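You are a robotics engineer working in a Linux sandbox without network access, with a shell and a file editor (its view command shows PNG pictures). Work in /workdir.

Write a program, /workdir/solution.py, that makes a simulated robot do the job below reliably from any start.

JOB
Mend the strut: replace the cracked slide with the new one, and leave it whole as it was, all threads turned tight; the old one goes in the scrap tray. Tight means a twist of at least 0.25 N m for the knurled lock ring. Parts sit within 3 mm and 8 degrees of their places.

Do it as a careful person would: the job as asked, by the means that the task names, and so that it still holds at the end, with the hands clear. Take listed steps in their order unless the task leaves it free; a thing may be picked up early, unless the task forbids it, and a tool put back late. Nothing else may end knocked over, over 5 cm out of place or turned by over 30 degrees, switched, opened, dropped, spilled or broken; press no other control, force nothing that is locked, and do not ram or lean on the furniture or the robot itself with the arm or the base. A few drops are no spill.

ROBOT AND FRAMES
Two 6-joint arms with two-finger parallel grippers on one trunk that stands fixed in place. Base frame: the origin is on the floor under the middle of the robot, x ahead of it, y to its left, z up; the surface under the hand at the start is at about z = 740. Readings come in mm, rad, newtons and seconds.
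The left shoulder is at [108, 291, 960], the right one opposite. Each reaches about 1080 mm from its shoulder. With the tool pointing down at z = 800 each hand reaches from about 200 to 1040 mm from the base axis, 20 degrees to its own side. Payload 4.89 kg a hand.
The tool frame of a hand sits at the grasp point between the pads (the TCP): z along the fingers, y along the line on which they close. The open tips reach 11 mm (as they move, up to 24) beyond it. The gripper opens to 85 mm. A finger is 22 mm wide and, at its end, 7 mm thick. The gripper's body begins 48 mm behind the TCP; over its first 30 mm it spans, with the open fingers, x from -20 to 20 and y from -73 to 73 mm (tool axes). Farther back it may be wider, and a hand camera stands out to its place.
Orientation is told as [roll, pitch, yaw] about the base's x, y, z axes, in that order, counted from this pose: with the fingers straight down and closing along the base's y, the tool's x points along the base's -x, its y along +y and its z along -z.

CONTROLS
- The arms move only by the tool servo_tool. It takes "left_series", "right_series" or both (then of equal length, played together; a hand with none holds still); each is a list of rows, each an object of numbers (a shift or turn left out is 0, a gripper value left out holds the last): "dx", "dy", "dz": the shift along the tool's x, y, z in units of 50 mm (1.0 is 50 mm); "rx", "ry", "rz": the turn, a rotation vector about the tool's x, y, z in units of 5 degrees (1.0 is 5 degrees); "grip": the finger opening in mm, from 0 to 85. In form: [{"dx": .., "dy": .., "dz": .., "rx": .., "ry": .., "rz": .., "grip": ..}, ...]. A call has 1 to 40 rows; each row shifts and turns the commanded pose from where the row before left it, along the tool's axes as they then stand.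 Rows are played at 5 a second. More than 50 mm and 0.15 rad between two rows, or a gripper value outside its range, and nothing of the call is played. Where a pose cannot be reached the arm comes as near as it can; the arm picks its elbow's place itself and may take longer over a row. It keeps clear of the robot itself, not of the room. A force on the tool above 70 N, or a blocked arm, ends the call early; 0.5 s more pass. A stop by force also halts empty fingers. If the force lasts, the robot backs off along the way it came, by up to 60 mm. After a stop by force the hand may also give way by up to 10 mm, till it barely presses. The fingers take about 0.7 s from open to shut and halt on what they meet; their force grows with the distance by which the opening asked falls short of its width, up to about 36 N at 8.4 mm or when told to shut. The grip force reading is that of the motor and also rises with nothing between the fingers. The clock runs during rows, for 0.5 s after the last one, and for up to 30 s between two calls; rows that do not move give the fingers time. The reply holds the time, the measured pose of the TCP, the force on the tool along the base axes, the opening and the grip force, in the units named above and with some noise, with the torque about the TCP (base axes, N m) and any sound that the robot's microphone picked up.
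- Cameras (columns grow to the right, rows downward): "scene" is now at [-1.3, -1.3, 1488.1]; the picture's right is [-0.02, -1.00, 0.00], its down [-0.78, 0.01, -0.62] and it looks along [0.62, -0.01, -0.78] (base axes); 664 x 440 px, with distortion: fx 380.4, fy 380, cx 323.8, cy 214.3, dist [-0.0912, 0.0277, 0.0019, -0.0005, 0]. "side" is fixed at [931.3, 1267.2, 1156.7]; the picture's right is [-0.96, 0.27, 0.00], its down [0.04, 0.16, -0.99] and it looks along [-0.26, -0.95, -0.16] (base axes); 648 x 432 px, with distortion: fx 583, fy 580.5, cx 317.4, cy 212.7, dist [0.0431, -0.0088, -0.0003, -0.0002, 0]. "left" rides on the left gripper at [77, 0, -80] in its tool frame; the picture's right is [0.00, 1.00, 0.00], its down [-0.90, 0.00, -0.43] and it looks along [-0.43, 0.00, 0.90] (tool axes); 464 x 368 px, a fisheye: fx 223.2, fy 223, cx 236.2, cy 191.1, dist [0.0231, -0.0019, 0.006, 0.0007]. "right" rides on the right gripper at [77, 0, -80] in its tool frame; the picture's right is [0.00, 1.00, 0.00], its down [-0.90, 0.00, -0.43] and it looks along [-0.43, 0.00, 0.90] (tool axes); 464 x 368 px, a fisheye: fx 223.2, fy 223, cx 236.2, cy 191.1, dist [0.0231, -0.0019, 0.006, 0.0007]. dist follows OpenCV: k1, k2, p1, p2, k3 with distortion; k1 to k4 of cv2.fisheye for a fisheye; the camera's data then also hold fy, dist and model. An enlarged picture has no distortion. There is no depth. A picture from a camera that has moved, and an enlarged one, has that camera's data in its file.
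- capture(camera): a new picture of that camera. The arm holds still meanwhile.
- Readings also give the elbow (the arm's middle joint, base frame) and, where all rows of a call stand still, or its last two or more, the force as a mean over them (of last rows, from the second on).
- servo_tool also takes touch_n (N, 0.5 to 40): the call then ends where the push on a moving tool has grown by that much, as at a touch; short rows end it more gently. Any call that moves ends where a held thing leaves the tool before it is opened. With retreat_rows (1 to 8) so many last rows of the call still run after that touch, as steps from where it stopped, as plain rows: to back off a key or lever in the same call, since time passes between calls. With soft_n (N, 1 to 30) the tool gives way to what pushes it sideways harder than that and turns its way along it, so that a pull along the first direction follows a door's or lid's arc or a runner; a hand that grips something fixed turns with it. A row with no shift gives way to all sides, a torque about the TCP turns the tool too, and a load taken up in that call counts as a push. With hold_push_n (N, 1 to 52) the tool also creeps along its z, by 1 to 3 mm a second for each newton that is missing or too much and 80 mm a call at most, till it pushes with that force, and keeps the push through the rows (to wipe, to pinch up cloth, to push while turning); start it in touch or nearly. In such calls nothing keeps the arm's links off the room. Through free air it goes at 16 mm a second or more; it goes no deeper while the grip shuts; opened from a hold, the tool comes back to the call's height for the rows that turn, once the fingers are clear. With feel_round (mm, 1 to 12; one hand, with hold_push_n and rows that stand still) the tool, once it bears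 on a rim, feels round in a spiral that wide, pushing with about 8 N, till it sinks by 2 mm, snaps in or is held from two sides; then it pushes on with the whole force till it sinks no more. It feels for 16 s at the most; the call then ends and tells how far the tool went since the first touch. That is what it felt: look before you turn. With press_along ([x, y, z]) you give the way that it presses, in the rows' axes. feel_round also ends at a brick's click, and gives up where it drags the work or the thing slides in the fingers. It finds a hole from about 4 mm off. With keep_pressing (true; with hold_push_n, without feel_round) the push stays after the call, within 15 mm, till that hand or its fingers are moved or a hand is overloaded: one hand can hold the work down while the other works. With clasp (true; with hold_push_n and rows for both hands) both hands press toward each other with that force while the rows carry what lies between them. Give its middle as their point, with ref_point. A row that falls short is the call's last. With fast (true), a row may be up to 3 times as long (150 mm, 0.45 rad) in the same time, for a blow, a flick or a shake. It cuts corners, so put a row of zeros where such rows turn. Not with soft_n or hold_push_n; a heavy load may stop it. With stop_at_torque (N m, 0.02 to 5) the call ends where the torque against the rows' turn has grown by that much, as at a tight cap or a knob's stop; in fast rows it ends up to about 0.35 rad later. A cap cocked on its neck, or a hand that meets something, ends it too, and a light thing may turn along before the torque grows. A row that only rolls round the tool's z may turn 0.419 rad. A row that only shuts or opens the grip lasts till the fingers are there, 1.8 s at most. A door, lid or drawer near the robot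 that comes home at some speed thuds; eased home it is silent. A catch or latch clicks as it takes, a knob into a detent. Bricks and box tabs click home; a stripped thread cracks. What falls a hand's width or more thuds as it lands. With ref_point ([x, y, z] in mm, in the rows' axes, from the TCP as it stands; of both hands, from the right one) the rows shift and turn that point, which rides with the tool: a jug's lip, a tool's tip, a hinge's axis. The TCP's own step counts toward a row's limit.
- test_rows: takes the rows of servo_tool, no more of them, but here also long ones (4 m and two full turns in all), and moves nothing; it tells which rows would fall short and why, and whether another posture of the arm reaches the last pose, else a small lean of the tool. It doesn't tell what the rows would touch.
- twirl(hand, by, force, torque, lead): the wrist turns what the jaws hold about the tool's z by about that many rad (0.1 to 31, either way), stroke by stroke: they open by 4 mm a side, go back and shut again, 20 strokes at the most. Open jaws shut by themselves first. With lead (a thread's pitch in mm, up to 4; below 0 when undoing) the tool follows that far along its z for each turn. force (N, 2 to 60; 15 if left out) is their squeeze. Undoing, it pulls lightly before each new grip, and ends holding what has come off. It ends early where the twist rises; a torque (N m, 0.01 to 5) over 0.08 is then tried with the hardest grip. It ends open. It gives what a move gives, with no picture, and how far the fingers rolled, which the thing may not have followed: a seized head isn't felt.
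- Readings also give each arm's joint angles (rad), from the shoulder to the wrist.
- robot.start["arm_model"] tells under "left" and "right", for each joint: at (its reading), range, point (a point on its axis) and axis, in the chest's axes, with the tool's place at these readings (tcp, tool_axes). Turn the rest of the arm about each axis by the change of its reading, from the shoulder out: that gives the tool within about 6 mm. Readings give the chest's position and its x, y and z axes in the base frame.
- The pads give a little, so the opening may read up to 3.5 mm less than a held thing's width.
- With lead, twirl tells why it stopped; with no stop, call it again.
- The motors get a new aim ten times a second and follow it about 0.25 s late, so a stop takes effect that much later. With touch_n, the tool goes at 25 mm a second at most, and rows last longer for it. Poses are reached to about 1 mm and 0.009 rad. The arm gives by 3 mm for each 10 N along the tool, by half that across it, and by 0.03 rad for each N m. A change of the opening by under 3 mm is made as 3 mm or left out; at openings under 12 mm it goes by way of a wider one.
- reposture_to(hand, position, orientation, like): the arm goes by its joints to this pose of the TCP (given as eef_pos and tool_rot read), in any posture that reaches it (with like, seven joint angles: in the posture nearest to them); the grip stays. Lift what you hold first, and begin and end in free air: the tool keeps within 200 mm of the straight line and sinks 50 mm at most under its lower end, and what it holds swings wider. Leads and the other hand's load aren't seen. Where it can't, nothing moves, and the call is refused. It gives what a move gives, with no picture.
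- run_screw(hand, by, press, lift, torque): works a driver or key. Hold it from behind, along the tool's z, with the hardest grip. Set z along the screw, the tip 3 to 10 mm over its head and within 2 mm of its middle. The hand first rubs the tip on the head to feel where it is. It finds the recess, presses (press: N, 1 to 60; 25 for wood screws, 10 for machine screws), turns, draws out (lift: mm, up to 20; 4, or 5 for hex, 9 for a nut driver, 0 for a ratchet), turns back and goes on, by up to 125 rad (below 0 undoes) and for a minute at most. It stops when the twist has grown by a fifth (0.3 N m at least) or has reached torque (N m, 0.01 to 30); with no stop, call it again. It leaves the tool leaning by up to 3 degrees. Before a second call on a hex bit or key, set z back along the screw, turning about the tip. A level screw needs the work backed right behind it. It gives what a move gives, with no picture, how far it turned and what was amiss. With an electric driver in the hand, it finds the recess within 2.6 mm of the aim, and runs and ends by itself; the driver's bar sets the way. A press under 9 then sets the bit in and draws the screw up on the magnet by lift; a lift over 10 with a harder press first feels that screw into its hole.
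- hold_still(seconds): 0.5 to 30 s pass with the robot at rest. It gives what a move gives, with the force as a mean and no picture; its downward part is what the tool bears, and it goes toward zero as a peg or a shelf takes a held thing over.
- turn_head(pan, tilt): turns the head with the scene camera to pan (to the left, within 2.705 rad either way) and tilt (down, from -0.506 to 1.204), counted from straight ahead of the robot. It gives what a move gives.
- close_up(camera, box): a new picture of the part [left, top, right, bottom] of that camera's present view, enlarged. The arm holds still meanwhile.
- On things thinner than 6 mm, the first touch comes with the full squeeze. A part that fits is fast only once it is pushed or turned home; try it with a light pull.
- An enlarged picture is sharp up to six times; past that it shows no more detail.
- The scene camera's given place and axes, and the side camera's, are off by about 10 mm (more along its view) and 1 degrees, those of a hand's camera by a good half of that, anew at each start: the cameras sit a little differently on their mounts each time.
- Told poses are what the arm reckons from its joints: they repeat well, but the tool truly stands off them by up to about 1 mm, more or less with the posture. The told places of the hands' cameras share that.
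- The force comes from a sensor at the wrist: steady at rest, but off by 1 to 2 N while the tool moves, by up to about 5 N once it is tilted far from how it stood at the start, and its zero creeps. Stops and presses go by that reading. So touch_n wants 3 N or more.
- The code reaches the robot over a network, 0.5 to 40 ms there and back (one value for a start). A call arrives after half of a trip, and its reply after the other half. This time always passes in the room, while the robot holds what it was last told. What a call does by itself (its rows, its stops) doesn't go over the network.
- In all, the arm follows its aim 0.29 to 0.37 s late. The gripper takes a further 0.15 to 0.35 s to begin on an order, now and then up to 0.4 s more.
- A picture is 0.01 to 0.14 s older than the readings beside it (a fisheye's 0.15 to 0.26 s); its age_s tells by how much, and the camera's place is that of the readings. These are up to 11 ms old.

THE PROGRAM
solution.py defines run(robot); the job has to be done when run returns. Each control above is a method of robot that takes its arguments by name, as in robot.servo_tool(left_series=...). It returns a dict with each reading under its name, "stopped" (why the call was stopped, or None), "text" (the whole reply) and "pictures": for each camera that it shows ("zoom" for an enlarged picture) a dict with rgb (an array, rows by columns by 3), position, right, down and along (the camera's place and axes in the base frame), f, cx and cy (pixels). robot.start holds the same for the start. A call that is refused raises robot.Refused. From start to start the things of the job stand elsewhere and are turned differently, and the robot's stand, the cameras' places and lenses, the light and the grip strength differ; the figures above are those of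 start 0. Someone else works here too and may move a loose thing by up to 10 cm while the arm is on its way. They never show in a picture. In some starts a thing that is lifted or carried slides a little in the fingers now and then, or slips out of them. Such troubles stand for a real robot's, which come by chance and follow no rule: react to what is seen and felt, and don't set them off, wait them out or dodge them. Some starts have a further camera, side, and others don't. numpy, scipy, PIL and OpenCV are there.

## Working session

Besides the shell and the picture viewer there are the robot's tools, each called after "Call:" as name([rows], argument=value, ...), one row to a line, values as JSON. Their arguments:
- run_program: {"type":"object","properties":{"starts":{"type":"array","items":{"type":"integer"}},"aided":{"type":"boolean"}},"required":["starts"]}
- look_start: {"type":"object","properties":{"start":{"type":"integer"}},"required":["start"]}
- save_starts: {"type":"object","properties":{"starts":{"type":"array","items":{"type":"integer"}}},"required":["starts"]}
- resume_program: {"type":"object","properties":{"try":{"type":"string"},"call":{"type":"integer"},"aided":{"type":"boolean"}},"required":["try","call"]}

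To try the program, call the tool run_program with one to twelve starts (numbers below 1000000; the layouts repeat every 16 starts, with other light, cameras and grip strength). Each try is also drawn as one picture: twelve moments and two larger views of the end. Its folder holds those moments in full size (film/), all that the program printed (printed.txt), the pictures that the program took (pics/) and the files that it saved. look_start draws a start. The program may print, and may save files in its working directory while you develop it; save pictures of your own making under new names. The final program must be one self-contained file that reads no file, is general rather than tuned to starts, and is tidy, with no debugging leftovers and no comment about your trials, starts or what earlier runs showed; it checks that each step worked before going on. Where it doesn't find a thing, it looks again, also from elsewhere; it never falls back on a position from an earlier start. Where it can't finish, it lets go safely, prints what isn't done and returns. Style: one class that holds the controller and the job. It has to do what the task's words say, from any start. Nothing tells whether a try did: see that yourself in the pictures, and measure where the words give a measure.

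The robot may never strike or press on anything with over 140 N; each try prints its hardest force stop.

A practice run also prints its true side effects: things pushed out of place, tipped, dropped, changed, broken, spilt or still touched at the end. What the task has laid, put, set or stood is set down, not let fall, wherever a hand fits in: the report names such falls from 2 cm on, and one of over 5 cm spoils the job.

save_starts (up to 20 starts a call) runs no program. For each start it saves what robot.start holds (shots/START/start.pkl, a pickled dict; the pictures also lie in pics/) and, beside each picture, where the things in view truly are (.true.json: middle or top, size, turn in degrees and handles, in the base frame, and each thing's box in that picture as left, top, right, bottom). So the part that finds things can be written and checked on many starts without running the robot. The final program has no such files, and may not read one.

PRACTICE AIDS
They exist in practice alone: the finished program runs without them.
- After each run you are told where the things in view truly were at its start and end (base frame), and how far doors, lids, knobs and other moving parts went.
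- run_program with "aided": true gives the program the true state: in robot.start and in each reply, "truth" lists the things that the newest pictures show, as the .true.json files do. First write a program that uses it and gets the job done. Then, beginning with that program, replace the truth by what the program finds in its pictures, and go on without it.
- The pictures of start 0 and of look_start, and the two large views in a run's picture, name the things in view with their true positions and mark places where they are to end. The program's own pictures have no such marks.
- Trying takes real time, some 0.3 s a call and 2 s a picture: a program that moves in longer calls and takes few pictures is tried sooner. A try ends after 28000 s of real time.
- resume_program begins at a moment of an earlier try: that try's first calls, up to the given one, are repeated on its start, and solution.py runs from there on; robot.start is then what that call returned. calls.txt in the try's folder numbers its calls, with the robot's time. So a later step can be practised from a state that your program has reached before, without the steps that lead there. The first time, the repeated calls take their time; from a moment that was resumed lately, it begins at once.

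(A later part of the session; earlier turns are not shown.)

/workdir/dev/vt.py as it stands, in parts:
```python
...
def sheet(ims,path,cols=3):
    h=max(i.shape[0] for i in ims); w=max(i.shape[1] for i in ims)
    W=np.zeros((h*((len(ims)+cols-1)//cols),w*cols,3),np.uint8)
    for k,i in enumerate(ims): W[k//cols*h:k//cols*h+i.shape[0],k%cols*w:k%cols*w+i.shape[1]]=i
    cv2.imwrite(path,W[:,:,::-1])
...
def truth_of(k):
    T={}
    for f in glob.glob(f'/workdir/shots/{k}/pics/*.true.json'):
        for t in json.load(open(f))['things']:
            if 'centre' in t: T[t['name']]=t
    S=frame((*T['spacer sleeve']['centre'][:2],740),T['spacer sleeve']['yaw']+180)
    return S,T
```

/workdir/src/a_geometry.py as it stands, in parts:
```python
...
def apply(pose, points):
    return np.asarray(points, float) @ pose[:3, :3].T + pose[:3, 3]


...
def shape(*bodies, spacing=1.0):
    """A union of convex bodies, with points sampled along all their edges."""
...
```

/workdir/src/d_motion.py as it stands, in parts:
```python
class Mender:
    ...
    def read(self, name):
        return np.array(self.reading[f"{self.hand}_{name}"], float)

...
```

```bash
cd /workdir; cat src/a_geometry.py src/b_vision.py
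```

```text
"""Mend the strut: swap the cracked slide for the new one and put the strut together again.

Lengths are in mm, poses are 4 x 4 matrices. The strut's frame has its origin on the bench under
the post, x along the brace tube and z up; the pin's knob is on its +y side.
"""
from collections import namedtuple
from functools import lru_cache
from itertools import product

import cv2
import numpy as np
from numpy.linalg import inv, norm
from scipy.spatial import ConvexHull
from scipy.spatial.transform import Rotation

Shape = namedtuple("Shape", "points tangents faces sharp solids")
Solid = namedtuple("Solid", "corners planes centre radius")


# ---------------------------------------------------------------- geometry

def frame(shift=(0, 0, 0), yaw=0, pitch=0, roll=0):
    pose = np.eye(4)
    pose[:3, :3] = Rotation.from_euler("xyz", [roll, pitch, yaw], degrees=True).as_matrix()
    pose[:3, 3] = shift
    return pose


def twist(step):
    """The pose of a shift step[:3] with a rotation vector step[3:]."""
    pose = np.eye(4)
    pose[:3, :3] = Rotation.from_rotvec(step[3:]).as_matrix()
    pose[:3, 3] = step[:3]
    return pose


def untwist(pose):
    return np.r_[pose[:3, 3], Rotation.from_matrix(pose[:3, :3]).as_rotvec()]


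def apply(pose, points):
    return np.asarray(points, float) @ pose[:3, :3].T + pose[:3, 3]


def box(xs, ys, zs):
    return np.array(list(product(xs, ys, zs)), float)


def lathe(profile, axis=2, at=(0, 0, 0), sides=40):
    """Corners of a convex body of revolution; the profile lists (radius, place along the axis)."""
    angles = (np.arange(sides) + 0.5) * 2 * np.pi / sides
    rings = [np.c_[r * np.cos(angles), r * np.sin(angles), np.full(sides, h)] for r, h in profile]
    return np.roll(np.vstack(rings), axis + 1, axis=1) + at


def rod(radius, low, high, **where):
    return lathe([(radius, low), (radius, high)], **where)


def shape(*bodies, spacing=1.0):
    """A union of convex bodies, with points sampled along all their edges."""
    points, tangents, faces, solids = [], [], [], []
    for corners in bodies:
        hull = ConvexHull(corners)
        normals = hull.equations[:, :3]
        for i, (simplex, neighbours) in enumerate(zip(hull.simplices, hull.neighbors)):
            for k, j in enumerate(neighbours):
                if j > i and normals[i] @ normals[j] < 0.9999:
                    a, b = corners[np.delete(simplex, k)]
                    count = max(1, round(norm(b - a) / spacing))
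                    points.append(a + np.outer((np.arange(count) + 0.5) / count, b - a))
                    tangents += [(b - a) / norm(b - a)] * count
                    faces += [normals[[i, j]]] * count
        centre = corners.mean(0)
        solids.append(Solid(corners, np.unique(hull.equations.round(5), axis=0), centre,
                            norm(corners - centre, axis=1).max()))
    faces = np.array(faces)
    sharp = (faces[:, 0] * faces[:, 1]).sum(1) < 0.8
    return Shape(np.vstack(points), np.array(tangents), faces, sharp, solids)


def hidden(points, eye, things):
    """Which points the (shape, pose) things hide from the eye."""
    mask = np.zeros(len(points), bool)
    for body, pose in things:
        back = inv(pose)
        start = apply(back, points)
        rays = apply(back, eye) - start
        reach = norm(rays, axis=1)
        rays /= reach[:, None]
        for solid in body.solids:
            near = np.flatnonzero(~mask & (norm(np.cross(solid.centre - start, rays), axis=1) < solid.radius))
            slope = rays[near] @ solid.planes[:, :3].T
            height = start[near] @ solid.planes[:, :3].T + solid.planes[:, 3] + 0.02
            cut = -height / np.where(np.abs(slope) < 1e-9, 1e-9, slope)
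            enter = np.where(slope < 0, cut, 0).max(1, initial=0)
            leave = np.minimum(np.where(slope >= 0, cut, np.inf).min(1, initial=np.inf), reach[near])
            mask[near] = leave > enter
    return mask


# ---------------------------------------------------------------- vision

BINS = 12


def project(lens, points):
    """Pixels of points given in a camera's own frame."""
    x, y, z = np.moveaxis(points, -1, 0)
    if lens.get("model") == "fisheye":
        off = np.hypot(x, y) + 1e-9
        angle = np.arctan2(off, z)
        gain = angle * np.polyval([*lens["dist"][::-1], 1], np.minimum(angle, 1.6) ** 2) / off
        a, b = x * gain, y * gain
    else:
        a, b = x / np.maximum(z, 1), y / np.maximum(z, 1)
        if "dist" in lens:
            k1, k2, p1, p2, k3 = lens["dist"]
            r2 = np.minimum(a * a + b * b, 4)
            gain = np.polyval([k3, k2, k1, 1], r2)
            a, b = (a * gain + 2 * p1 * a * b + p2 * (r2 + 2 * a * a),
                    b * gain + 2 * p2 * a * b + p1 * (r2 + 2 * b * b))
    return np.stack([lens["cx"] + lens["f"] * a, lens["cy"] + lens.get("fy", lens["f"]) * b], -1)


def camera_pose(picture):
    pose = np.eye(4)
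    axes = np.c_[picture["right"], picture["down"], picture["along"]]
    pose[:3, :3] = Rotation.from_matrix(axes).as_matrix()
    pose[:3, 3] = picture["position"]
    return pose


def edge_maps(rgb):
    """Edge points to a fraction of a pixel, and per direction the distance to the nearest and its number."""
    image = cv2.GaussianBlur(np.log(rgb.astype(np.float32) + 60), (0, 0), 1.2)
    gx, gy = (cv2.Sobel(image, cv2.CV_32F, k, 1 - k, scale=1 / 8) for k in (1, 0))
    xx, yy, xy = (gx * gx).mean(2), (gy * gy).mean(2), (gx * gy).mean(2)
    strength = np.sqrt((xx + yy + np.hypot(xx - yy, 2 * xy)) / 2)
    angle = np.arctan2(2 * xy, xx - yy) / 2
    cols, rows = np.meshgrid(*(np.arange(n, dtype=np.float32) for n in strength.shape[::-1]))
    far_before, before, after, far_after = (
        cv2.remap(strength, cols + s * np.cos(angle), rows + s * np.sin(angle), cv2.INTER_LINEAR, borderValue=1e3)
        for s in (-3.5, -1, 1, 3.5))
    floor = np.clip(3.5 * np.percentile(strength, 35), 0.009, 0.02)
    ridge = (strength >= before) & (strength > after) & (strength > 1.4 * np.minimum(far_before, far_after) + floor)
    _, chain, facts, _ = cv2.connectedComponentsWithStats(ridge.astype(np.uint8))
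    ridge &= facts[chain, cv2.CC_STAT_AREA] >= 7
    slide = (after - before) / np.maximum(2 * (2 * strength - before - after), 1e-9)
    places = np.dstack([cols + slide * np.cos(angle), rows + slide * np.sin(angle)])
    distances, nearest = [], []
    for k in range(BINS):
        chosen = ridge & (np.abs(np.sin(angle - k * np.pi / BINS)) < 0.3)
        chosen[0, 0] = True
        distance, label = cv2.distanceTransformWithLabels((~chosen).astype(np.uint8), cv2.DIST_L2, 5,
                                                          labelType=cv2.DIST_LABEL_PIXEL)
        distances.append(distance)
        nearest.append(np.flatnonzero(chosen).astype(np.int32)[label - 1])
    return places.reshape(-1, 2), np.array(distances), np.array(nearest)


def outline(view, body, pose, others, most=500):
    """The visible edge points of a posed shape: their numbers and their normals in the picture."""
    eye = view["pose"][:3, 3]
    facing = np.einsum("nfk,nk->nf", body.faces, apply(inv(pose), eye) - body.points) > 0
    index = np.flatnonzero((facing[:, 0] != facing[:, 1]) | (body.sharp & facing[:, 0]))
    to_camera = inv(view["pose"]) @ pose
    pixels = project(view, apply(to_camera, body.points[index]))
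    index = index[((pixels > 3) & (pixels < np.array(view["rgb"].shape[1::-1]) - 4)).all(1)]
    index = index[::len(index) // (2 * most) + 1]
    index = index[~hidden(apply(pose, body.points[index]), eye, [(body, pose), *others, *view["hand"]])]
    ends = [project(view, apply(to_camera, body.points[index] + s * body.tangents[index])) for s in (-0.2, 0.2)]
    along = ends[1] - ends[0]
    length = norm(along, axis=1)
    keep = length > 0.3 * np.median(length) if len(index) else np.zeros(0, bool)
    return index[keep], (along[keep] / length[keep, None])[:, ::-1] * [1, -1]


def lookup(view, pixels, normals, table):
    bins = np.round(np.arctan2(normals[:, 1], normals[:, 0]) * BINS / np.pi).astype(int) % BINS
    cols, rows = np.moveaxis(np.clip(pixels.round(), 0, np.array(table.shape[:0:-1]) - 1).astype(int), -1, 0)
    return table[bins, rows, cols]


def edge_scores(views, body, pose, others, shifts, slack, most=120):
    """For each shift of the pose, the share of its outline that has an edge within about slack mm."""
    total, count = np.zeros(len(shifts)), 0
    for view in views:
        index, normals = outline(view, body, pose, others, most)
        back = inv(view["pose"])
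        points = apply(back @ pose, body.points[index])
        width = np.maximum(slack * view["f"] / norm(points, axis=1), 1.5)
        pixels = project(view, points + (shifts @ back[:3, :3].T)[:, None])
        total += np.exp(-0.5 * (lookup(view, pixels, normals, view["edges"][1]) / width) ** 2).sum(1)
        count += len(index)
    return total / max(count, 20)


def refine(views, body, pose, others, spread, slack=2.0, mount_spread=np.zeros(6)):
    """Draws a shape's outline onto the edges in the views.

    spread tells how far the pose may be off along and about its own axes (mm, rad), mount_spread the same for
    the camera on its mount. Returns the pose and the correction of the mount.
    """
    scale = np.r_[spread, mount_spread]
    state = np.zeros(12)
    for width in np.geomspace(slack, 0.25, 6):
        posed = [dict(view, pose=view["pose"] @ twist(state[6:])) for view in views]
        outlines = [outline(view, body, pose @ twist(state[:6]), others) for view in posed]
        for _ in range(3):
            matrix, vector = np.eye(12), -state / np.maximum(scale, 1e-9)
            for view, (index, normals) in zip(views, outlines):
                to_camera = inv(view["pose"] @ twist(state[6:])) @ pose @ twist(state[:6])
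                own = body.points[index]
                points = apply(to_camera, own)
                pixels = project(view, points)
                found = view["edges"][0][lookup(view, pixels, normals, view["edges"][2])]
                per_mm = view["f"] / norm(points, axis=1)
                miss = norm(found - pixels, axis=1) / np.maximum(width * per_mm, 1.2)
                weight = np.exp(-0.25 * miss ** 2) / np.maximum(0.6 * per_mm, 2)
                pull = np.stack([((project(view, points + 0.01 * e) - pixels) * normals).sum(1) / 0.01
                                 for e in np.eye(3)], 1)
                own_pull = pull @ to_camera[:3, :3]
                rows = np.c_[own_pull, np.cross(own, own_pull), -pull, -np.cross(points, pull)]
                rows *= scale * weight[:, None]
                matrix += rows.T @ rows
                vector += rows.T @ (weight * ((found - pixels) * normals).sum(1))
            state += scale * np.linalg.solve(matrix, vector)
    return pose @ twist(state[:6]), twist(state[6:])


def colours(rgb):
    """How much each pixel looks like each kind of surface, from 0 to 1."""
    image = cv2.GaussianBlur(rgb.astype(np.float32), (0, 0), 0.7)
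    light = image.sum(2)
    r, g, b = np.moveaxis(image, 2, 0) / (light + 30)

    def over(value, level, blur=0.04):
        return np.clip((value - level) / blur + 0.5, 0, 1)

    green = over(g - r, 0.03, 0.03) * over(g - b, -0.005, 0.03)
    light /= np.percentile(light[green > 0.8], 65) if (green > 0.8).sum() > 300 else 350
    plain = (1 - green) * over(0.09, np.maximum(np.abs(r - b), np.abs(r - g)))
    return {"mat": green * over(light, 0.25, 0.1),
            "wood": over(r - b, 0.08) * over(r - g, 0.02) * over(0.17, r - g) * over(0.17, g - b),
            "gold": over(g - b, 0.15) * over(r - g, -0.02),
            "blue": over(b - r, 0.11) * over(b - g, 0.07),
            "red": over(r - g, 0.2, 0.08) * over(0.08, g - b),
            "pale": plain * over(light, 0.8, 0.3),
            "grey": plain * over(light, 0.45, 0.2),
            "dark": over(0.5, light, 0.2) * over(0.07, g - r)}


def unoccluded(view):
    """A mask of the picture without the gripper and a fisheye's black corners."""
    mask = np.ones(view["rgb"].shape[:2], np.uint8)
    for body, pose in view["hand"]:
        for solid in body.solids:
            edges = (solid.corners[:, None, None] + solid.corners[:, None] * [[[0]], [[1]]]) / [[[1]], [[2]]]
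            pixels = project(view, apply(inv(view["pose"]) @ pose, edges.reshape(-1, 3)))
            cv2.fillConvexPoly(mask, cv2.convexHull(np.clip(pixels, -4e3, 4e3).astype(np.int32)), 0)
    if view.get("model") == "fisheye":
        rows, cols = np.indices(mask.shape)
        mask[np.hypot(cols - view["cx"], rows - view["cy"]) > 1.03 * view["f"]] = 0
    return mask.astype(np.float32)


def colour_at(views, colour, points):
    """For each view and point how much it shows that colour there; NaN where the view doesn't show the point."""
    layers = []
    for view in views:
        if "colours" not in view:
            view["colours"], view["open"] = colours(view["rgb"]), unoccluded(view)
        seen = apply(inv(view["pose"]), points)
        pixels = np.where(seen[..., 2:] > 20, project(view, seen), -9).astype(np.float32)
        pixels = pixels if pixels.ndim == 3 else pixels[None]
        value, valid = (cv2.remap(image, pixels, None, cv2.INTER_LINEAR) for image in (view["colours"][colour], view["open"]))
        layers.append(np.where(valid > 0.99, value, np.nan).reshape(seen.shape[:-1]))
    return np.array(layers)


def seen_mean(values):
    return np.nansum(values, 0) / np.maximum(np.isfinite(values).sum(0), 1)


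def plane_grid(centre, reach, cell):
    steps = np.arange(-(reach // cell), reach // cell + 1) * cell
    return np.stack(np.meshgrid(steps, steps, [0], indexing="ij"), -1)[:, :, 0] + np.asarray(centre, float)


def sweep(views, pattern, centre, reach, yaws, cell=5, keep=5):
    """The likeliest (score, pose) of a pattern on the bench. It lists (colour, height, places) that belong to a thing."""
    pad = int(max(norm(places, axis=1).max() for _, _, places in pattern) / cell) + 1
    grid = plane_grid(centre, reach + pad * cell, cell)
    size = len(grid) - 2 * pad
    maps = [seen_mean(colour_at(views, colour, grid + [0, 0, height])) for colour, height, _ in pattern]
    best, best_yaw = np.zeros((size, size)), np.zeros((size, size))
    for yaw in yaws:
        score = np.ones((size, size))
        for layer, (_, _, places) in zip(maps, pattern):
            offsets = np.round(places @ frame(yaw=yaw)[:2, :2].T / cell).astype(int) + pad
            score *= 0.1 + sum(layer[i:i + size, j:j + size] for i, j in offsets) / len(offsets)
        best_yaw[score > best] = yaw
        best = np.maximum(best, score)
    grid, found = grid[pad:-pad, pad:-pad], []
    for _ in range(keep):
        top = np.unravel_index(best.argmax(), best.shape)
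        found.append((best[top] ** (1 / len(pattern)) - 0.1, frame(grid[top], best_yaw[top])))
        best[norm(grid - grid[top], axis=2) < 35] = 0
    return found
```

```bash
cd /workdir; cat src/c_models.py src/d_motion.py; cat mk.sh show.sh
```

```text
# ---------------------------------------------------------------- the things

BENCH = 740
SEATS = {"stand": (0, 0, 0), "old slide": (0, 0, 52), "new slide": (0, 0, 52), "tube": (30, 0, 68),
         "pin": (30, 0, 68), "spacer": (0, 0, 82), "collar": (0, 0, 104), "ring": (0, 0, 118), "cap": (0, 0, 140)}
SLIDE = [rod(16.8, 0, 30), rod(12.5, -0.1, 30.1), *[rod(3.6, y, y + 5.05, axis=1, at=(30, 0, 16)) for y in (-9.65, 4.6)],
         box((16.8, 43.9), (4.7, 9.55), (0.5, 29.3)), box((16.8, 43.9), (-9.55, -4.7), (0.5, 29.3)),
         box((16.8, 43.9), (-4.7, 4.7), (0.5, 6.5))]
BODIES = {
    "stand": [box((-60, 260), (-50, 50), (0, 11.8)), box((-24.5, 24.5), (-29.6, 29.6), (12, 38)),
              rod(11, 38, 158.5), lathe([(11, 158.5), (9, 162.3)]), rod(14, 46, 52),
              box((180, 238.6), (-19.7, 19.7), (12, 57)), box((231, 238.6), (-19.7, 19.7), (57, 71.8)),
              box((180, 230.8), (12, 19.7), (57, 69)), box((180, 230.8), (-19.7, -12), (57, 69)),
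              *[rod(4, 11.8, 12.2, at=(x, y, 0)) for x in (-48, 248) for y in (-38, 38)],
              *[rod(3.8, 38, 38.5, at=(x, y, 0)) for x in (-17, 17) for y in (-22, 22)]],
    "old slide": SLIDE,
    "new slide": SLIDE,
    "tube": [box((-11.8, 17), (-3.85, 3.85), (-9.9, 9.9)), lathe([(11, 17), (13.8, 21), (13.8, 46), (11, 50)], axis=0),
             rod(11, 50, 200, axis=0), rod(3.5, -4, 4, axis=1)],
    "pin": [rod(2.6, -14.5, 10, axis=1), rod(8.05, 10, 13.1, axis=1, sides=8), rod(5.4, 13.1, 20, axis=1),
            rod(8.05, 20, 36, axis=1, sides=8)],
    "spacer": [rod(15, 0, 22), rod(12.3, -0.1, 22.1)],
    "collar": [rod(15.5, 0, 14), rod(12.5, -0.1, 14.1), box((-36, -15.5), (-2.9, 2.9), (0.3, 13.7))],
    "ring": [rod(18.4, 0, 16), rod(12.5, -0.1, 16.1)],
    "cap": [rod(15.4, 0, 26), lathe([(15.4, 26), (12, 30)]), box((-9.8, 9.8), (-3.9, 3.9), (30, 54))],
    "tray": [box((-75, 75), (-60, 60), (0, 4)), *[box((-75, 75), (y, y + 3), (0, 30)) for y in (-60, 57)],
             *[box((x, x + 3), (-60, 60), (0, 30)) for x in (-75, 72)]],
    "leaflet": [np.vstack([box((-210, 210), (0, -193), [0]), box((-210, 210), (-140, -193), [265])])],
}
SHAPES = {name: shape(*bodies, spacing=1 if name not in ("tray", "leaflet") else 3) for name, bodies in BODIES.items()}


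def places(xs, ys):
    return np.array(list(product(xs, ys)), float)


def circle(radius, count=12):
    return rod(radius, 0, 0, sides=count)[:count, :2]


PATTERNS = {
    "stand": [("blue", 34, places((-19, 0, 19), (-23, 23))), ("gold", 126, circle(9, 6)), ("dark", 160, circle(6, 6)),
              ("wood", 12, places((-48, 70, 110, 150, 200, 248), (-40, 40))),
              ("mat", 0, np.vstack([places(range(-40, 260, 50), (-68, 68)), places((-80, 285), (-30, 0, 30))]))],
    "tray": [("red", 28, np.vstack([places((-70, 70), range(-50, 51, 25)), places(range(-50, 51, 25), (-55, 55))])),
             ("red", 5, places((-40, 0, 40), (-25, 25))),
             ("mat", 20, np.vstack([places((-92, 92), (-40, 0, 40)), places((-50, 0, 50), (-77, 77))]))],
    "leaflet": [("pale", 10, places(range(-200, 201, 25), [-5])), ("pale", 130, places((-202, -105, 0, 105, 202), [-66])),
                ("pale", 255, places(range(-200, 201, 25), [-129])), ("mat", 0, places(range(-200, 201, 25), [14])),
                ("mat", 0, places((-228, 228), (-5, -25)))],
}


# ---------------------------------------------------------------- the arm

DOWN = np.diag([-1.0, 1.0, -1.0, 1.0])


def finger_reach(width):
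    """How far the tips stand out beyond the TCP."""
    return 24.5 - 0.0024 * (width - 10) ** 2


@lru_cache
def gripper(width):
    tip, half = finger_reach(width), width / 2
    side = [box((-11, 11), (half, half + 7.5), (tip - 37.5, tip)),
            np.vstack([box((-8, 8), (half + 7, half + 11), [tip - 14]), box((-13, 13), (half + 7, half + 22), [tip - 38])]),
            np.vstack([box((-18, 18), (half + 1, half + 28), [tip - 40]), box((-20, 20), (5, 60 + half / 3), [-65])])]
    body = np.vstack([box((-20, 20), (-42, 42), [-48]), box((-38, 38), (-42, 42), (-95, -130))])
    return shape(*side, *[corners * [1, -1, 1] for corners in side], body, spacing=5)


def posture(tool, axis, side):
    """The last joint's angle and balls (x, y, z, radius) round the arm's links, or None if the pose is out of reach."""
    tip, along = tool[:3, 3], tool[:3, 2]
    wrist = tip - 242 * along
    x, y = (wrist - axis)[:2]
    if np.hypot(x, y) < 230 or min(norm(tip[:2]), norm(wrist[:2])) < 300:
        return None
    swing = np.arctan2(y, x) + side * np.arcsin(134 / np.hypot(x, y))
    ahead, left = np.array([np.cos(swing), np.sin(swing), 0]), np.array([-np.sin(swing), np.cos(swing), 0])
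    link = np.cross(along, left)
    if norm(link) < 0.3:
        return None
    link /= norm(link)
    bend = wrist - 100 * link
    forearm_end = bend + side * 127 * left
    out, up = (forearm_end - axis) @ ahead, forearm_end[2] - axis[2]
    span = np.hypot(out, up)
    if not 200 < span < 800 or out < 60:
        return None
    rise = np.arctan2(up, out) + np.arccos((425 ** 2 + span ** 2 - 392 ** 2) / (2 * 425 * span))
    elbow = axis + 425 * (np.cos(rise) * ahead + [0, 0, np.sin(rise)])
    centres = np.vstack([np.linspace(elbow, forearm_end, 12), np.linspace(forearm_end + side * 25 * left, bend, 5),
                         np.linspace(bend, wrist, 4), np.linspace(wrist - 20 * along, tip - 140 * along, 4)])
    balls = np.vstack([np.c_[centres, np.full(len(centres), 48)],
                       np.c_[apply(tool, [(83, 0, -96), (55, 0, -108)]), [24, 24]]])
    return np.arctan2(link @ tool[:3, 1], -link @ tool[:3, 0]), balls


def gap(balls, body, pose):
    """The least distance between balls (x, y, z, radius) and a posed shape; it counts up to 30 mm."""
    centres, least = apply(inv(pose), balls[:, :3]), 30.0
    for solid in body.solids:
        near = norm(centres - solid.centre, axis=1) - balls[:, 3] < solid.radius + least
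        if near.any():
            heights = (centres[near] @ solid.planes[:, :3].T + solid.planes[:, 3]).max(1)
            least = min(least, (heights - balls[near, 3]).min())
    return least


def dots(body, pose, most=400):
    """Balls without size along a shape's edges."""
    points = apply(pose, body.points[::len(body.points) // most + 1])
    return np.c_[points, np.zeros(len(points))]


def lean_and_spin(tool):
    """A tool's orientation as a turn about the vertical, followed by a lean away from straight down."""
    axis = np.cross([0, 0, -1], tool[:3, 2])
    lean = axis / max(norm(axis), 1e-9) * np.arccos(np.clip(-tool[2, 2], -1, 1))
    upright = twist(np.r_[0, 0, 0, -lean]) @ tool @ DOWN
    return lean, np.arctan2(upright[1, 0], upright[0, 0])


class Mender:
    """Drives one arm through the job."""

    def __init__(self, robot):
        self.robot = robot
        self.reading = robot.start
        self.hand = "left"
        self.aim = self.tool()
        self.settled = 1
        self.mount = np.eye(4)
        self.lens = None
        self.strut = None
        self.poses = {}
        self.held = None
        self.hold = np.eye(4)

    # ------------------------------------------------------------ readings

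    def read(self, name):
        return np.array(self.reading[f"{self.hand}_{name}"], float)

    def tool(self):
        pose = frame(self.read("eef_pos"), *np.degrees(self.read("tool_rot"))[::-1])
        return pose @ DOWN

    def width(self):
        return float(self.read("gripper_width"))

    def use(self, hand):
        self.hand, self.settled = hand, 1
        self.aim = self.tool()

    # ------------------------------------------------------------ planning

    def posture(self, tool):
        side = 1 if self.hand == "left" else -1
        return posture(tool, np.array(self.reading["chest position"]) + [60, side * 420, 0], side)

    def things(self, *left_out):
        return [(SHAPES[name], pose) for name, pose in self.poses.items() if name not in (self.held, *left_out)]

    def clear(self, tool, width, margin, left_out=(), load=None):
        """Whether the arm reaches the pose, with the hand and its load (shape, pose in the hand) clear of all else."""
        arm = self.posture(tool)
        if arm is None or abs(arm[0]) > 2.98 or (arm[1][:, 2] - arm[1][:, 3]).min() < BENCH + 10:
            return False
        hand = gripper(round(width))
        balls = np.vstack([dots(hand, tool), *([dots(load[0], tool @ load[1], 200)] if load else [])])
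        if balls[:, 2].min() < self.strut[2, 3] + min(margin, 10):
            return False
        for body, pose in self.things(*left_out):
            wide = 12 if body is SHAPES["leaflet"] else 0
            if min(gap(balls, body, pose) - wide, gap(arm[1], body, pose) - wide,
                   gap(dots(body, pose), hand, tool)) < margin:
                return False
        return True

    def way(self, start, goal, step=35, turn=0.12):
        """Poses along a straight way; the hand turns the way round that its last joint allows."""
        ends = []
        for tool in (start, goal):
            lean, spin = lean_and_spin(tool)
            arm = self.posture(tool)
            swing = np.arctan2(tool[1, 3] - (420 if self.hand == "left" else -420), tool[0, 3] - 60)
            near = swing - (arm[0] if arm else 0)
            ends.append(np.r_[tool[:3, 3], lean, near + (spin - near + np.pi) % (2 * np.pi) - np.pi])
        change = ends[1] - ends[0]
        count = int(max(norm(change[:3]) / step, norm(change[3:]) / turn)) + 1
        return [twist(p[:6]) @ frame(yaw=np.degrees(p[6])) @ DOWN for p in np.linspace(*ends, count + 1)[1:]]

    def route(self, goal, left_out=()):
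        """Up, across and down again, as low as the things on the way allow."""
        load = (SHAPES[self.held], self.hold) if self.held else None
        for extra in (0, 30, 60, 100, 150, 210, 280):
            top = max(self.aim[2, 3], goal[2, 3]) + extra
            first, second = (frame((0, 0, top - pose[2, 3])) @ pose for pose in (self.aim, goal))
            legs = [(self.aim, first, -3), (first, second, 12), (second, goal, 1)]
            if all(self.clear(pose, self.width(), margin, left_out, load)
                   for start, end, margin in legs for pose in self.way(start, end, 20)):
                return [pose for start, end, _ in legs if norm(untwist(inv(start) @ end)) > 1e-3
                        for pose in self.way(start, end)]
        return None

    # ------------------------------------------------------------ moving

    def play(self, poses, grip=None, rest=2, **options):
        """Leads the hand through the poses. Returns why it was stopped, or None."""
        poses = [*poses, *[poses[-1] if poses else self.aim] * rest]
        for first in range(0, len(poses), 40):
            rows = []
            for pose in poses[first:first + 40]:
                step = untwist(inv(self.aim) @ pose)
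                row = dict(zip(("dx", "dy", "dz", "rx", "ry", "rz"), np.r_[step[:3] / 50, np.degrees(step[3:]) / 5].round(6).tolist()))
                rows.append(row if grip is None else dict(row, grip=float(grip)))
                self.aim = pose
            self.reading = self.robot.servo_tool(**{self.hand + "_series": rows}, **options)
            stopped = self.follow_aim("hold_push_n" in options)
            if stopped:
                return stopped
        return None

    def follow_aim(self, crept):
        """Keeps track of the commanded pose, which the rows count from."""
        tool = self.tool()
        force = tool[:3, :3].T @ self.read("ft_force")
        loaded = norm(force) > 6
        if loaded:
            tool = tool @ frame(-force * [0.15, 0.15, 0.3])
        error = untwist(inv(self.aim) @ tool)
        stopped = self.reading["stopped"]
        if not stopped and not crept and (norm(error[:3]) > 5 or norm(error[3:]) > 0.06):
            stopped = "fell short"
        if stopped or crept:
            self.aim, self.settled = tool, 1
        elif not loaded:
            self.settled = min(self.settled + 1, 5)
            self.aim = self.aim @ twist(error / self.settled)
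        return stopped

    def go(self, goal, step=35, turn=0.12, **options):
        return self.play(self.way(self.aim, goal, step, turn), **options)

    def shift(self, by, step=35, **options):
        return self.go(frame(by) @ self.aim, step, **options)

    def grip(self, width):
        return self.play([], grip=width, rest=1)

    def travel(self, goal, left_out=()):
        poses = self.route(goal, left_out)
        return poses is not None and not self.play(poses)

    # ------------------------------------------------------------ looking

    def view(self, picture):
        pose = camera_pose(picture) @ self.mount
        hand = [(gripper(round(self.width())), self.tool())]
        return dict(picture, pose=pose, hand=hand, edges=edge_maps(picture["rgb"]))

    def glance(self):
        picture = self.robot.capture(camera=self.hand)["pictures"][self.hand]
        self.lens = dict(picture, pose=inv(self.tool()) @ camera_pose(picture))
        return self.view(picture)

    def eye(self, tool):
        return tool @ self.lens["pose"] @ self.mount

    def zoom(self, point, size):
        """An enlarged picture of about size mm round a point."""
        seen = apply(inv(self.eye(self.tool())), point)
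        half = np.clip(self.lens["f"] * np.arctan2(size / 2, norm(seen)), 32, 150)
        limit = np.array(self.lens["rgb"].shape[1::-1])
        middle = np.clip(project(self.lens, seen), half, limit - half)
        corners = np.r_[middle - half, middle + half].astype(int).tolist()
        return self.view(self.robot.close_up(camera=self.hand, box=corners)["pictures"]["zoom"])

    def viewpoint(self, point, distance, yaw, pitch=0, roll=0):
        """The tool's pose that has the point before its camera, in the clear part of the picture."""
        tool = frame(yaw=yaw, pitch=pitch, roll=roll) @ DOWN
        tool[:3, 3] = point - apply(self.eye(tool), distance * np.array([0, -0.2, 0.98]))
        return tool
#!/bin/bash
# ./mk.sh [dev files]: builds solution.py from src/ plus dev files
cat src/*.py "$@" > solution.py
#!/bin/bash
R=${1:-$(ls -d runs/* | tail -1)}
grep -v -E "^[0-9.]+ (go|grip) " $R/printed.txt | cut -c1-170 | sed 's/\[[0-9.]*, [0-9.]*\]$//; s/stopped in row/STOP/'; tail -1 $R/calls.txt
```

```bash
cd /workdir; cat dev/dev.py dev/vt.py dev/x1.py dev/t5.py mont.py; ls runs; ls shots | tr '\n' ' '; ls shots/0 shots/0/pics
```

```text
# ================= dev helpers
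import pickle, time
np.set_printoptions(precision=2,suppress=True,linewidth=200)
TN={'old slide':'cracked slide','new slide':'new slide','tube':'brace tube','pin':'brace pin','spacer':'spacer sleeve','collar':'strap collar','ring':'knurled lock ring','cap':'eye cap','tray':'scrap tray','leaflet':'strut leaflet'}
class Dev(Mender):
    def __init__(s,robot):
        super().__init__(robot); s.views=[]; s.T={}; s.tag=''
    def setup(s,hand,post,yaw):
        s.use(hand); s.strut=frame((*post,740),yaw); s.poses['stand']=s.strut; s.yaw=yaw
    def W(s,*p): return apply(s.strut,p)
    def view(s,picture):
        v=super().view(picture)
        s.views.append(dict(picture,tool=s.tool(),width=s.width(),tag=s.tag,mount=s.mount,poses=dict(s.poses),held=s.held,hold=s.hold,truth=dict(s.T)))
        return v
    def upd(s):
        r=s.robot.capture(camera=s.hand)
        for t in r.get('truth',[]):
            if 'centre' in t: s.T[t['name']]=t
    def truth(s,*names):
        s.upd()
        for n in names:
            t=s.T.get(TN[n])
            if t: print('   T',n,apply(inv(s.strut),t['centre']).round(1),(t['yaw']+180-s.yaw+180)%360-180,t['tilt'])
    def log(s,tag):
        r=s.reading; t=inv(s.strut)@s.tool(); e=Rotation.from_matrix((t@DOWN)[:3,:3]).as_euler('xyz',degrees=True)[::-1]
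        extra=[l for l in r['text'].split('\n') if not l.startswith(('t:','left','right','chest','head'))]
        print(f"{r['t']:.1f} {tag}: p",t[:3,3].round(1),'ypr',e.round(1),'F',(s.strut[:3,:3].T@s.read('ft_force')).round(1),'Mz',s.read('ft_torque')[2],'w',s.width(),' | '.join(x[:90] for x in extra))
    def save(s): pickle.dump(s.views,open('views.pkl','wb'))
import sys,glob,pickle,json
exec(open('/workdir/src/a_geometry.py').read()); exec(open('/workdir/src/b_vision.py').read())
np.set_printoptions(precision=2,suppress=True,linewidth=200)
def mkview(p,mount=np.eye(4)):
    v=dict(p); v['tool']=p.get('pose'); v['told']=camera_pose(p); v['pose']=v['told']@mount; v['edges']=edge_maps(p['rgb']); v['hand']=[]; return v
def overlay(view,things,others=(),sc=2,edges=False):
    im=cv2.resize(view['rgb'],None,fx=sc,fy=sc,interpolation=cv2.INTER_CUBIC).copy()
    if edges:
        m=view['edges'][1].min(0)==0
        for y,x in zip(*np.nonzero(m)): im[int(y*sc),int(x*sc)]=(0,255,255)
    for k,(b,T) in enumerate(things):
        idx,n=outline(view,b,T,[t for j,t in enumerate(things) if j!=k]+list(others),2000)
        px=project(view,apply(inv(view['pose'])@T,b.points[idx]))
        for p in px: cv2.circle(im,tuple(((p+.5)*sc-.5).round().astype(int).tolist()),1,(255,0,0),-1)
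    return im
def sheet(ims,path,cols=3):
    h=max(i.shape[0] for i in ims); w=max(i.shape[1] for i in ims)
    W=np.zeros((h*((len(ims)+cols-1)//cols),w*cols,3),np.uint8)
    for k,i in enumerate(ims): W[k//cols*h:k//cols*h+i.shape[0],k%cols*w:k%cols*w+i.shape[1]]=i
    cv2.imwrite(path,W[:,:,::-1])
exec(open('/workdir/src/c_models.py').read())
def loadviews(run):
    out=[]
    for p in pickle.load(open(f'/workdir/runs/{run}/views.pkl','rb')):
        v=dict(p); v['told']=camera_pose(p); v['pose']=v['told']@p['mount']; v['edges']=edge_maps(p['rgb']); v['hand']=[(gripper(round(p['width'])),p['tool'])]; out.append(v)
    return out
def truth_of(k):
    T={}
    for f in glob.glob(f'/workdir/shots/{k}/pics/*.true.json'):
        for t in json.load(open(f))['things']:
            if 'centre' in t: T[t['name']]=t
    S=frame((*T['spacer sleeve']['centre'][:2],740),T['spacer sleeve']['yaw']+180)
    return S,T
def run(robot):
    m=Dev(robot); m.setup('right',(689.2,131.2),45)
    m.go(frame((420,-450,1200))@DOWN); m.use('left'); m.grip(85); m.shift((0,0,120)); m.glance(); m.log('up')
    m.poses['leaflet']=frame((900,40,740),38)@frame((0,96,0))
    m.poses['old slide']=m.strut@frame(SEATS['old slide'])
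    spots=dict(cap=(-20,110,0),ring=(50,110,0),collar=(140,110,0),spacer=(210,110,0),pin=(-100,92,8),tube=(29.5,177,13))
    for n,p in spots.items(): m.poses[n]=m.strut@frame(p)
    m.poses['new slide']=frame((886,484,740),211)@frame((-14,0,0))
    jobs=[(n,apply(m.poses[n],c),170,s,[(0,0),(-90,15),(110,10),(20,-30)]) for n,c,s in[('cap',(0,0,27),80),('ring',(0,0,8),60),('collar',(-10,0,7),75),('spacer',(0,0,11),60),('pin',(0,11,0),70),('tube',(15,0,0),90),('new slide',(14,0,15),85)]]
    jobs+=[('tube',apply(m.poses['tube'],(95,0,0)),230,260,[(-90,10),(90,10)]),('stand',m.W(0,0,90),240,190,[(0,0),(-90,-15),(90,10),(-45,-25),(-130,20)]),
           ('stand',m.W(215,0,40),200,130,[(0,0),(-90,-15),(90,10),(-150,20)]),('stand',m.W(100,0,30),330,400,[(-90,20),(90,20),(0,20)]),('stand',m.W(0,0,155),170,60,[(-90,-30),(0,-10)])]
    for n,p,d,s,dirs in jobs:
        for yaw,pitch in dirs:
            m.tag=n
            if m.travel(m.viewpoint(p,d,45+yaw,pitch)): m.zoom(p,s)
            else: print('no',n,yaw,pitch,m.reading['stopped'])
    m.travel(frame(m.W(-130,120,120),45)@DOWN); m.tag='hand'
    for w in (85,50,30,15): m.grip(w); m.glance(); m.zoom(apply(m.tool(),(0,0,-10)),170)
    m.truth(*TN); m.save()
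exec(open('dev/vt.py').read()); import time
ims=[]; TT={}
for k in range(36):
    st=pickle.load(open(f'shots/{k}/start.pkl','rb')); S,T=truth_of(k); TT.setdefault(k%16,{}).update(T); T=TT[k%16]
    p=st['pictures']['scene']; v=dict(p,pose=camera_pose(p),hand=[]); t=time.time()
    f=sweep([v],PATTERNS['stand'],(700,0,740),700,range(0,360,5)); d=untwist(inv(S)@f[0][1]); out=f'{k} strut {f[0][0]:.2f} {f[1][0]:.2f} {d[:2].round()} {np.degrees(d[5]):.0f} t{time.time()-t:.1f}'
    th=[(SHAPES['stand'],f[0][1])]
    for n,tn,off in (('tray','scrap tray',0),('leaflet','strut leaflet',96)):
        g=sweep([v],PATTERNS[n],f[0][1][:3,3],500,range(0,360,4)); th.append((SHAPES[n],g[0][1]))
        if tn in T:
            R=frame((*T[tn]['centre'][:2],740),T[tn]['yaw']+180)@frame((0,off,0)); d=untwist(inv(R)@g[0][1]); out+=f' | {n} {g[0][0]:.2f} {g[1][0]:.2f} {d[:2].round()} {np.degrees(d[5]):.0f}'
    print(out)
    if k in(1,9,19,22): ims.append(overlay(v,th,sc=1)); C=v['colours']; ims.append((np.clip(sum(C[n][...,None]*np.array(c) for n,c in dict(mat=(0,120,0),wood=(150,90,40),gold=(255,255,0),blue=(0,0,255),red=(255,0,0),pale=(200,200,200),dark=(255,0,255)).items()),0,255)).astype(np.uint8))
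sheet(ims,'view/a.png',2)
import sys
from PIL import Image
out=sys.argv[1]; cols=int(sys.argv[2]); scale=float(sys.argv[3]); fs=sys.argv[4:]
ims=[Image.open(f).convert('RGB') for f in fs]
ims=[im.resize((int(im.width*scale),int(im.height*scale)),Image.LANCZOS) for im in ims]
w=max(i.width for i in ims); h=max(i.height for i in ims)
W=Image.new('RGB',(w*cols,h*((len(ims)+cols-1)//cols)))
for k,im in enumerate(ims): W.paste(im,((k%cols)*w,(k//cols)*h))
W.save(out)
002_start15
003_start1
004_start0
005_start0
006_start0
007_start0
008_start9
009_start9
010_start9
011_start9
012_start0
013_start0
014_start9
015_start9
016_start9
0 1 10 11 12 13 14 15 16 17 18 19 2 20 21 22 23 24 25 26 27 28 29 3 30 31 32 33 34 35 4 5 6 7 8 9 shots/0:
pics
start.pkl

shots/0/pics:
000_left.json
000_left.png
000_left.true.json
000_right.json
000_right.png
000_right.true.json
000_scene.json
000_scene.png
000_scene.true.json
000_side.json
000_side.png
000_side.true.json
```

View /workdir/start0/pics/000_scene.png

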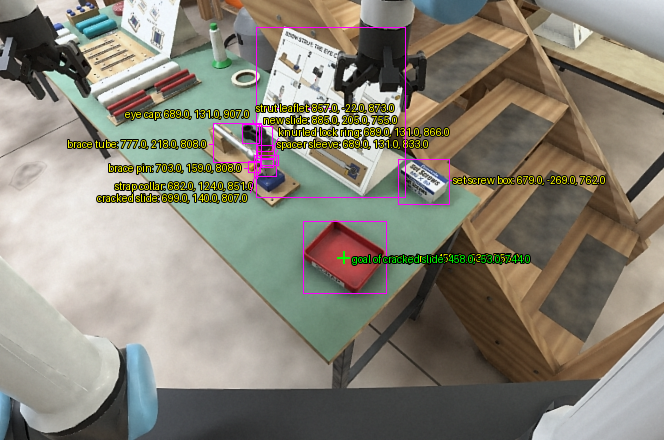

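View /workdir/start0/pics/000_left.png

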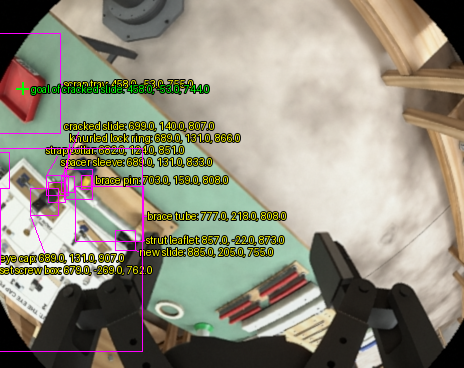

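```bash
cd /workdir; cat > dev/t6.py <<'E'
exec(open('dev/vt.py').read())
V=pickle.load(open('runs/016_start9/views.pkl','rb'))
print(len(V),[(i,v['tag'],v['rgb'].shape[:2]) for i,v in enumerate(V)][:60])
print(V[0].keys())
ims=[cv2.resize(v['rgb'],(300,300)) for v in V if v['rgb'].shape[0]==v['rgb'].shape[1]]
sheet(ims[0:40:2]+ims[31:35],'view/a.png',6)
E
python3 dev/t6.py
```

```text
49 [(0, '', (368, 464)), (1, 'cap', (464, 464)), (2, 'cap', (464, 464)), (3, 'cap', (464, 464)), (4, 'ring', (464, 464)), (5, 'ring', (464, 464)), (6, 'ring', (464, 464)), (7, 'collar', (464, 464)), (8, 'collar', (464, 464)), (9, 'collar', (464, 464)), (10, 'collar', (464, 464)), (11, 'spacer', (464, 464)), (12, 'spacer', (464, 464)), (13, 'spacer', (464, 464)), (14, 'spacer', (464, 464)), (15, 'pin', (464, 464)), (16, 'pin', (464, 464)), (17, 'pin', (464, 464)), (18, 'pin', (464, 464)), (19, 'tube', (464, 464)), (20, 'tube', (464, 464)), (21, 'tube', (464, 464)), (22, 'tube', (464, 464)), (23, 'new slide', (464, 464)), (24, 'new slide', (464, 464)), (25, 'new slide', (464, 464)), (26, 'tube', (464, 464)), (27, 'tube', (464, 464)), (28, 'stand', (464, 464)), (29, 'stand', (464, 464)), (30, 'stand', (464, 464)), (31, 'stand', (464, 464)), (32, 'stand', (464, 464)), (33, 'stand', (464, 464)), (34, 'stand', (464, 464)), (35, 'stand', (464, 464)), (36, 'stand', (464, 464)), (37, 'stand', (464, 464)), (38, 'stand', (464, 464)), (39, 'stand', (464, 464)), (40, 'stand', (464, 464)), (41, 'hand', (368, 464)), (42, 'hand', (464, 464)), (43, 'hand', (368, 464)), (44, 'hand', (464, 464)), (45, 'hand', (368, 464)), (46, 'hand', (464, 464)), (47, 'hand', (368, 464)), (48, 'hand', (464, 464))]
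dict_keys(['position', 'right', 'down', 'along', 'f', 'cx', 'cy', 'fy', 'dist', 'model', 'age_s', 'rgb', 'tool', 'width', 'tag', 'mount', 'poses', 'held', 'hold', 'truth'])
```

View /workdir/view/a.png

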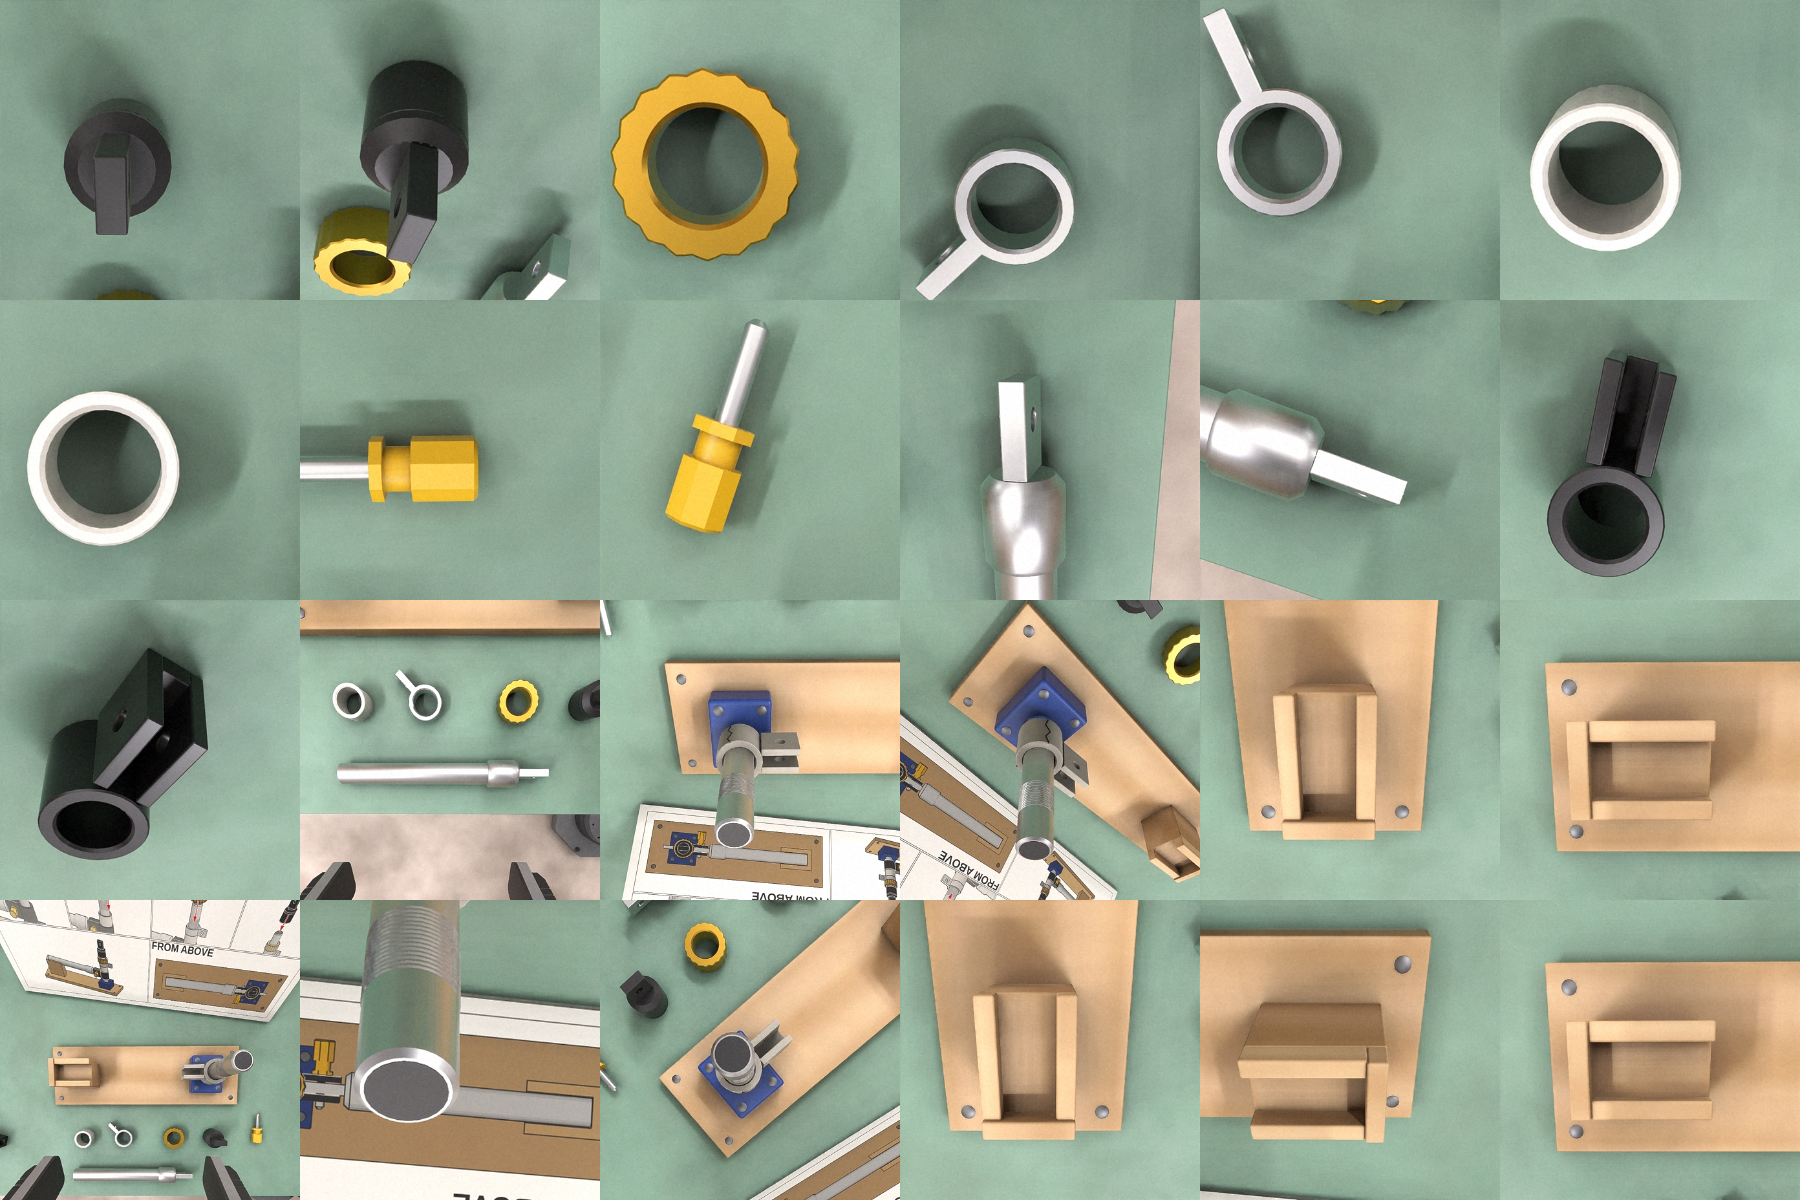

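```bash
cd /workdir; cat > dev/t6.py <<'E'
exec(open('dev/vt.py').read())
R={}
for k in range(36):
    S,T=truth_of(k); y=T['spacer sleeve']['yaw']
    for n,t in T.items():
        R.setdefault(n,[]).append(np.r_[apply(inv(S),t['centre']),(t['yaw']-y+180)%360-180,t.get('tilt',0)])
for n,r in R.items():
    r=np.array(r); print(n,len(r),'min',r.min(0).round(1),'max',r.max(0).round(1))
print(T['brace pin'])
E
python3 dev/t6.py; grep -h -i -E "sound|click|thud" runs/0*/printed.txt | cut -c1-200 | sort | uniq -c | sort -rn | head -5; python3 -c "
import pickle;s=pickle.load(open('/workdir/shots/3/start.pkl','rb'));print(s.keys())"
```

```text
new slide 36 min [  70.   -86.3   15.  -176.     0. ] max [482.2 169.   15.  166.    0. ]
brace tube 36 min [123.7  -0.7  68.    0.    0. ] max [124.5   0.   68.    0.    0. ]
brace pin 36 min [29.7  9.9 68.   0.  93. ] max [30.4 11.  68.   0.  93. ]
spacer sleeve 36 min [ 0. -0. 93.  0.  0.] max [ 0.  0. 93.  0.  0.]
strap collar 36 min [-10.6  -0.7 111.    0.    0. ] max [ -9.9   0.  111.    0.    0. ]
knurled lock ring 36 min [  0.  -0. 126.   0.   0.] max [  0.   0. 126.   0.   0.]
eye cap 36 min [  0.  -0. 167.   0.   0.] max [  0.   0. 167.   0.   0.]
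cracked slide 36 min [13.4 -0.7 67.   0.   0. ] max [14.1  0.  67.   0.   0. ]
scrap tray 25 min [-310.4  -92.    15.   -30.     0. ] max [-166.9  123.    15.    40.     0. ]
set screw box 27 min [-290.  -275.8   22.    -3.     0. ] max [-289.9 -275.    22.    -3.     0. ]
strut leaflet 14 min [   2. -240.  133.   -9.    0.] max [ 109. -183.  133.    4.    0.]
{'name': 'brace pin', 'centre': [660.0, -384.0, 808.0], 'size': [15.0, 15.0, 51.0], 'yaw': -180.0, 'tilt': 93, 'foot_top_z': [799.0, 817.0], 'box': [102, 204, 113, 212]}
      1 184.5 grip 36: p [-217.5 10.9 179.7] rpy [-0.2 25.1 -0.1] F [0.1 1.6 1.8] M [-0.2 -0.16 0.07] w 36.5 g 0.1 heard: thud
dict_keys(['stopped', 'text', 't', 'left_eef_pos', 'left_tool_rot', 'left_ft_force', 'left_ft_torque', 'left_gripper_width', 'left_grip_force', 'left_joint angles', 'left_elbow', 'right_eef_pos', 'right_tool_rot', 'right_ft_force', 'right_ft_torque', 'right_gripper_width', 'right_grip_force', 'right_joint angles', 'right_elbow', 'chest position', 'chest axes', 'head pan, tilt', 'pictures', 'arm_model'])
```

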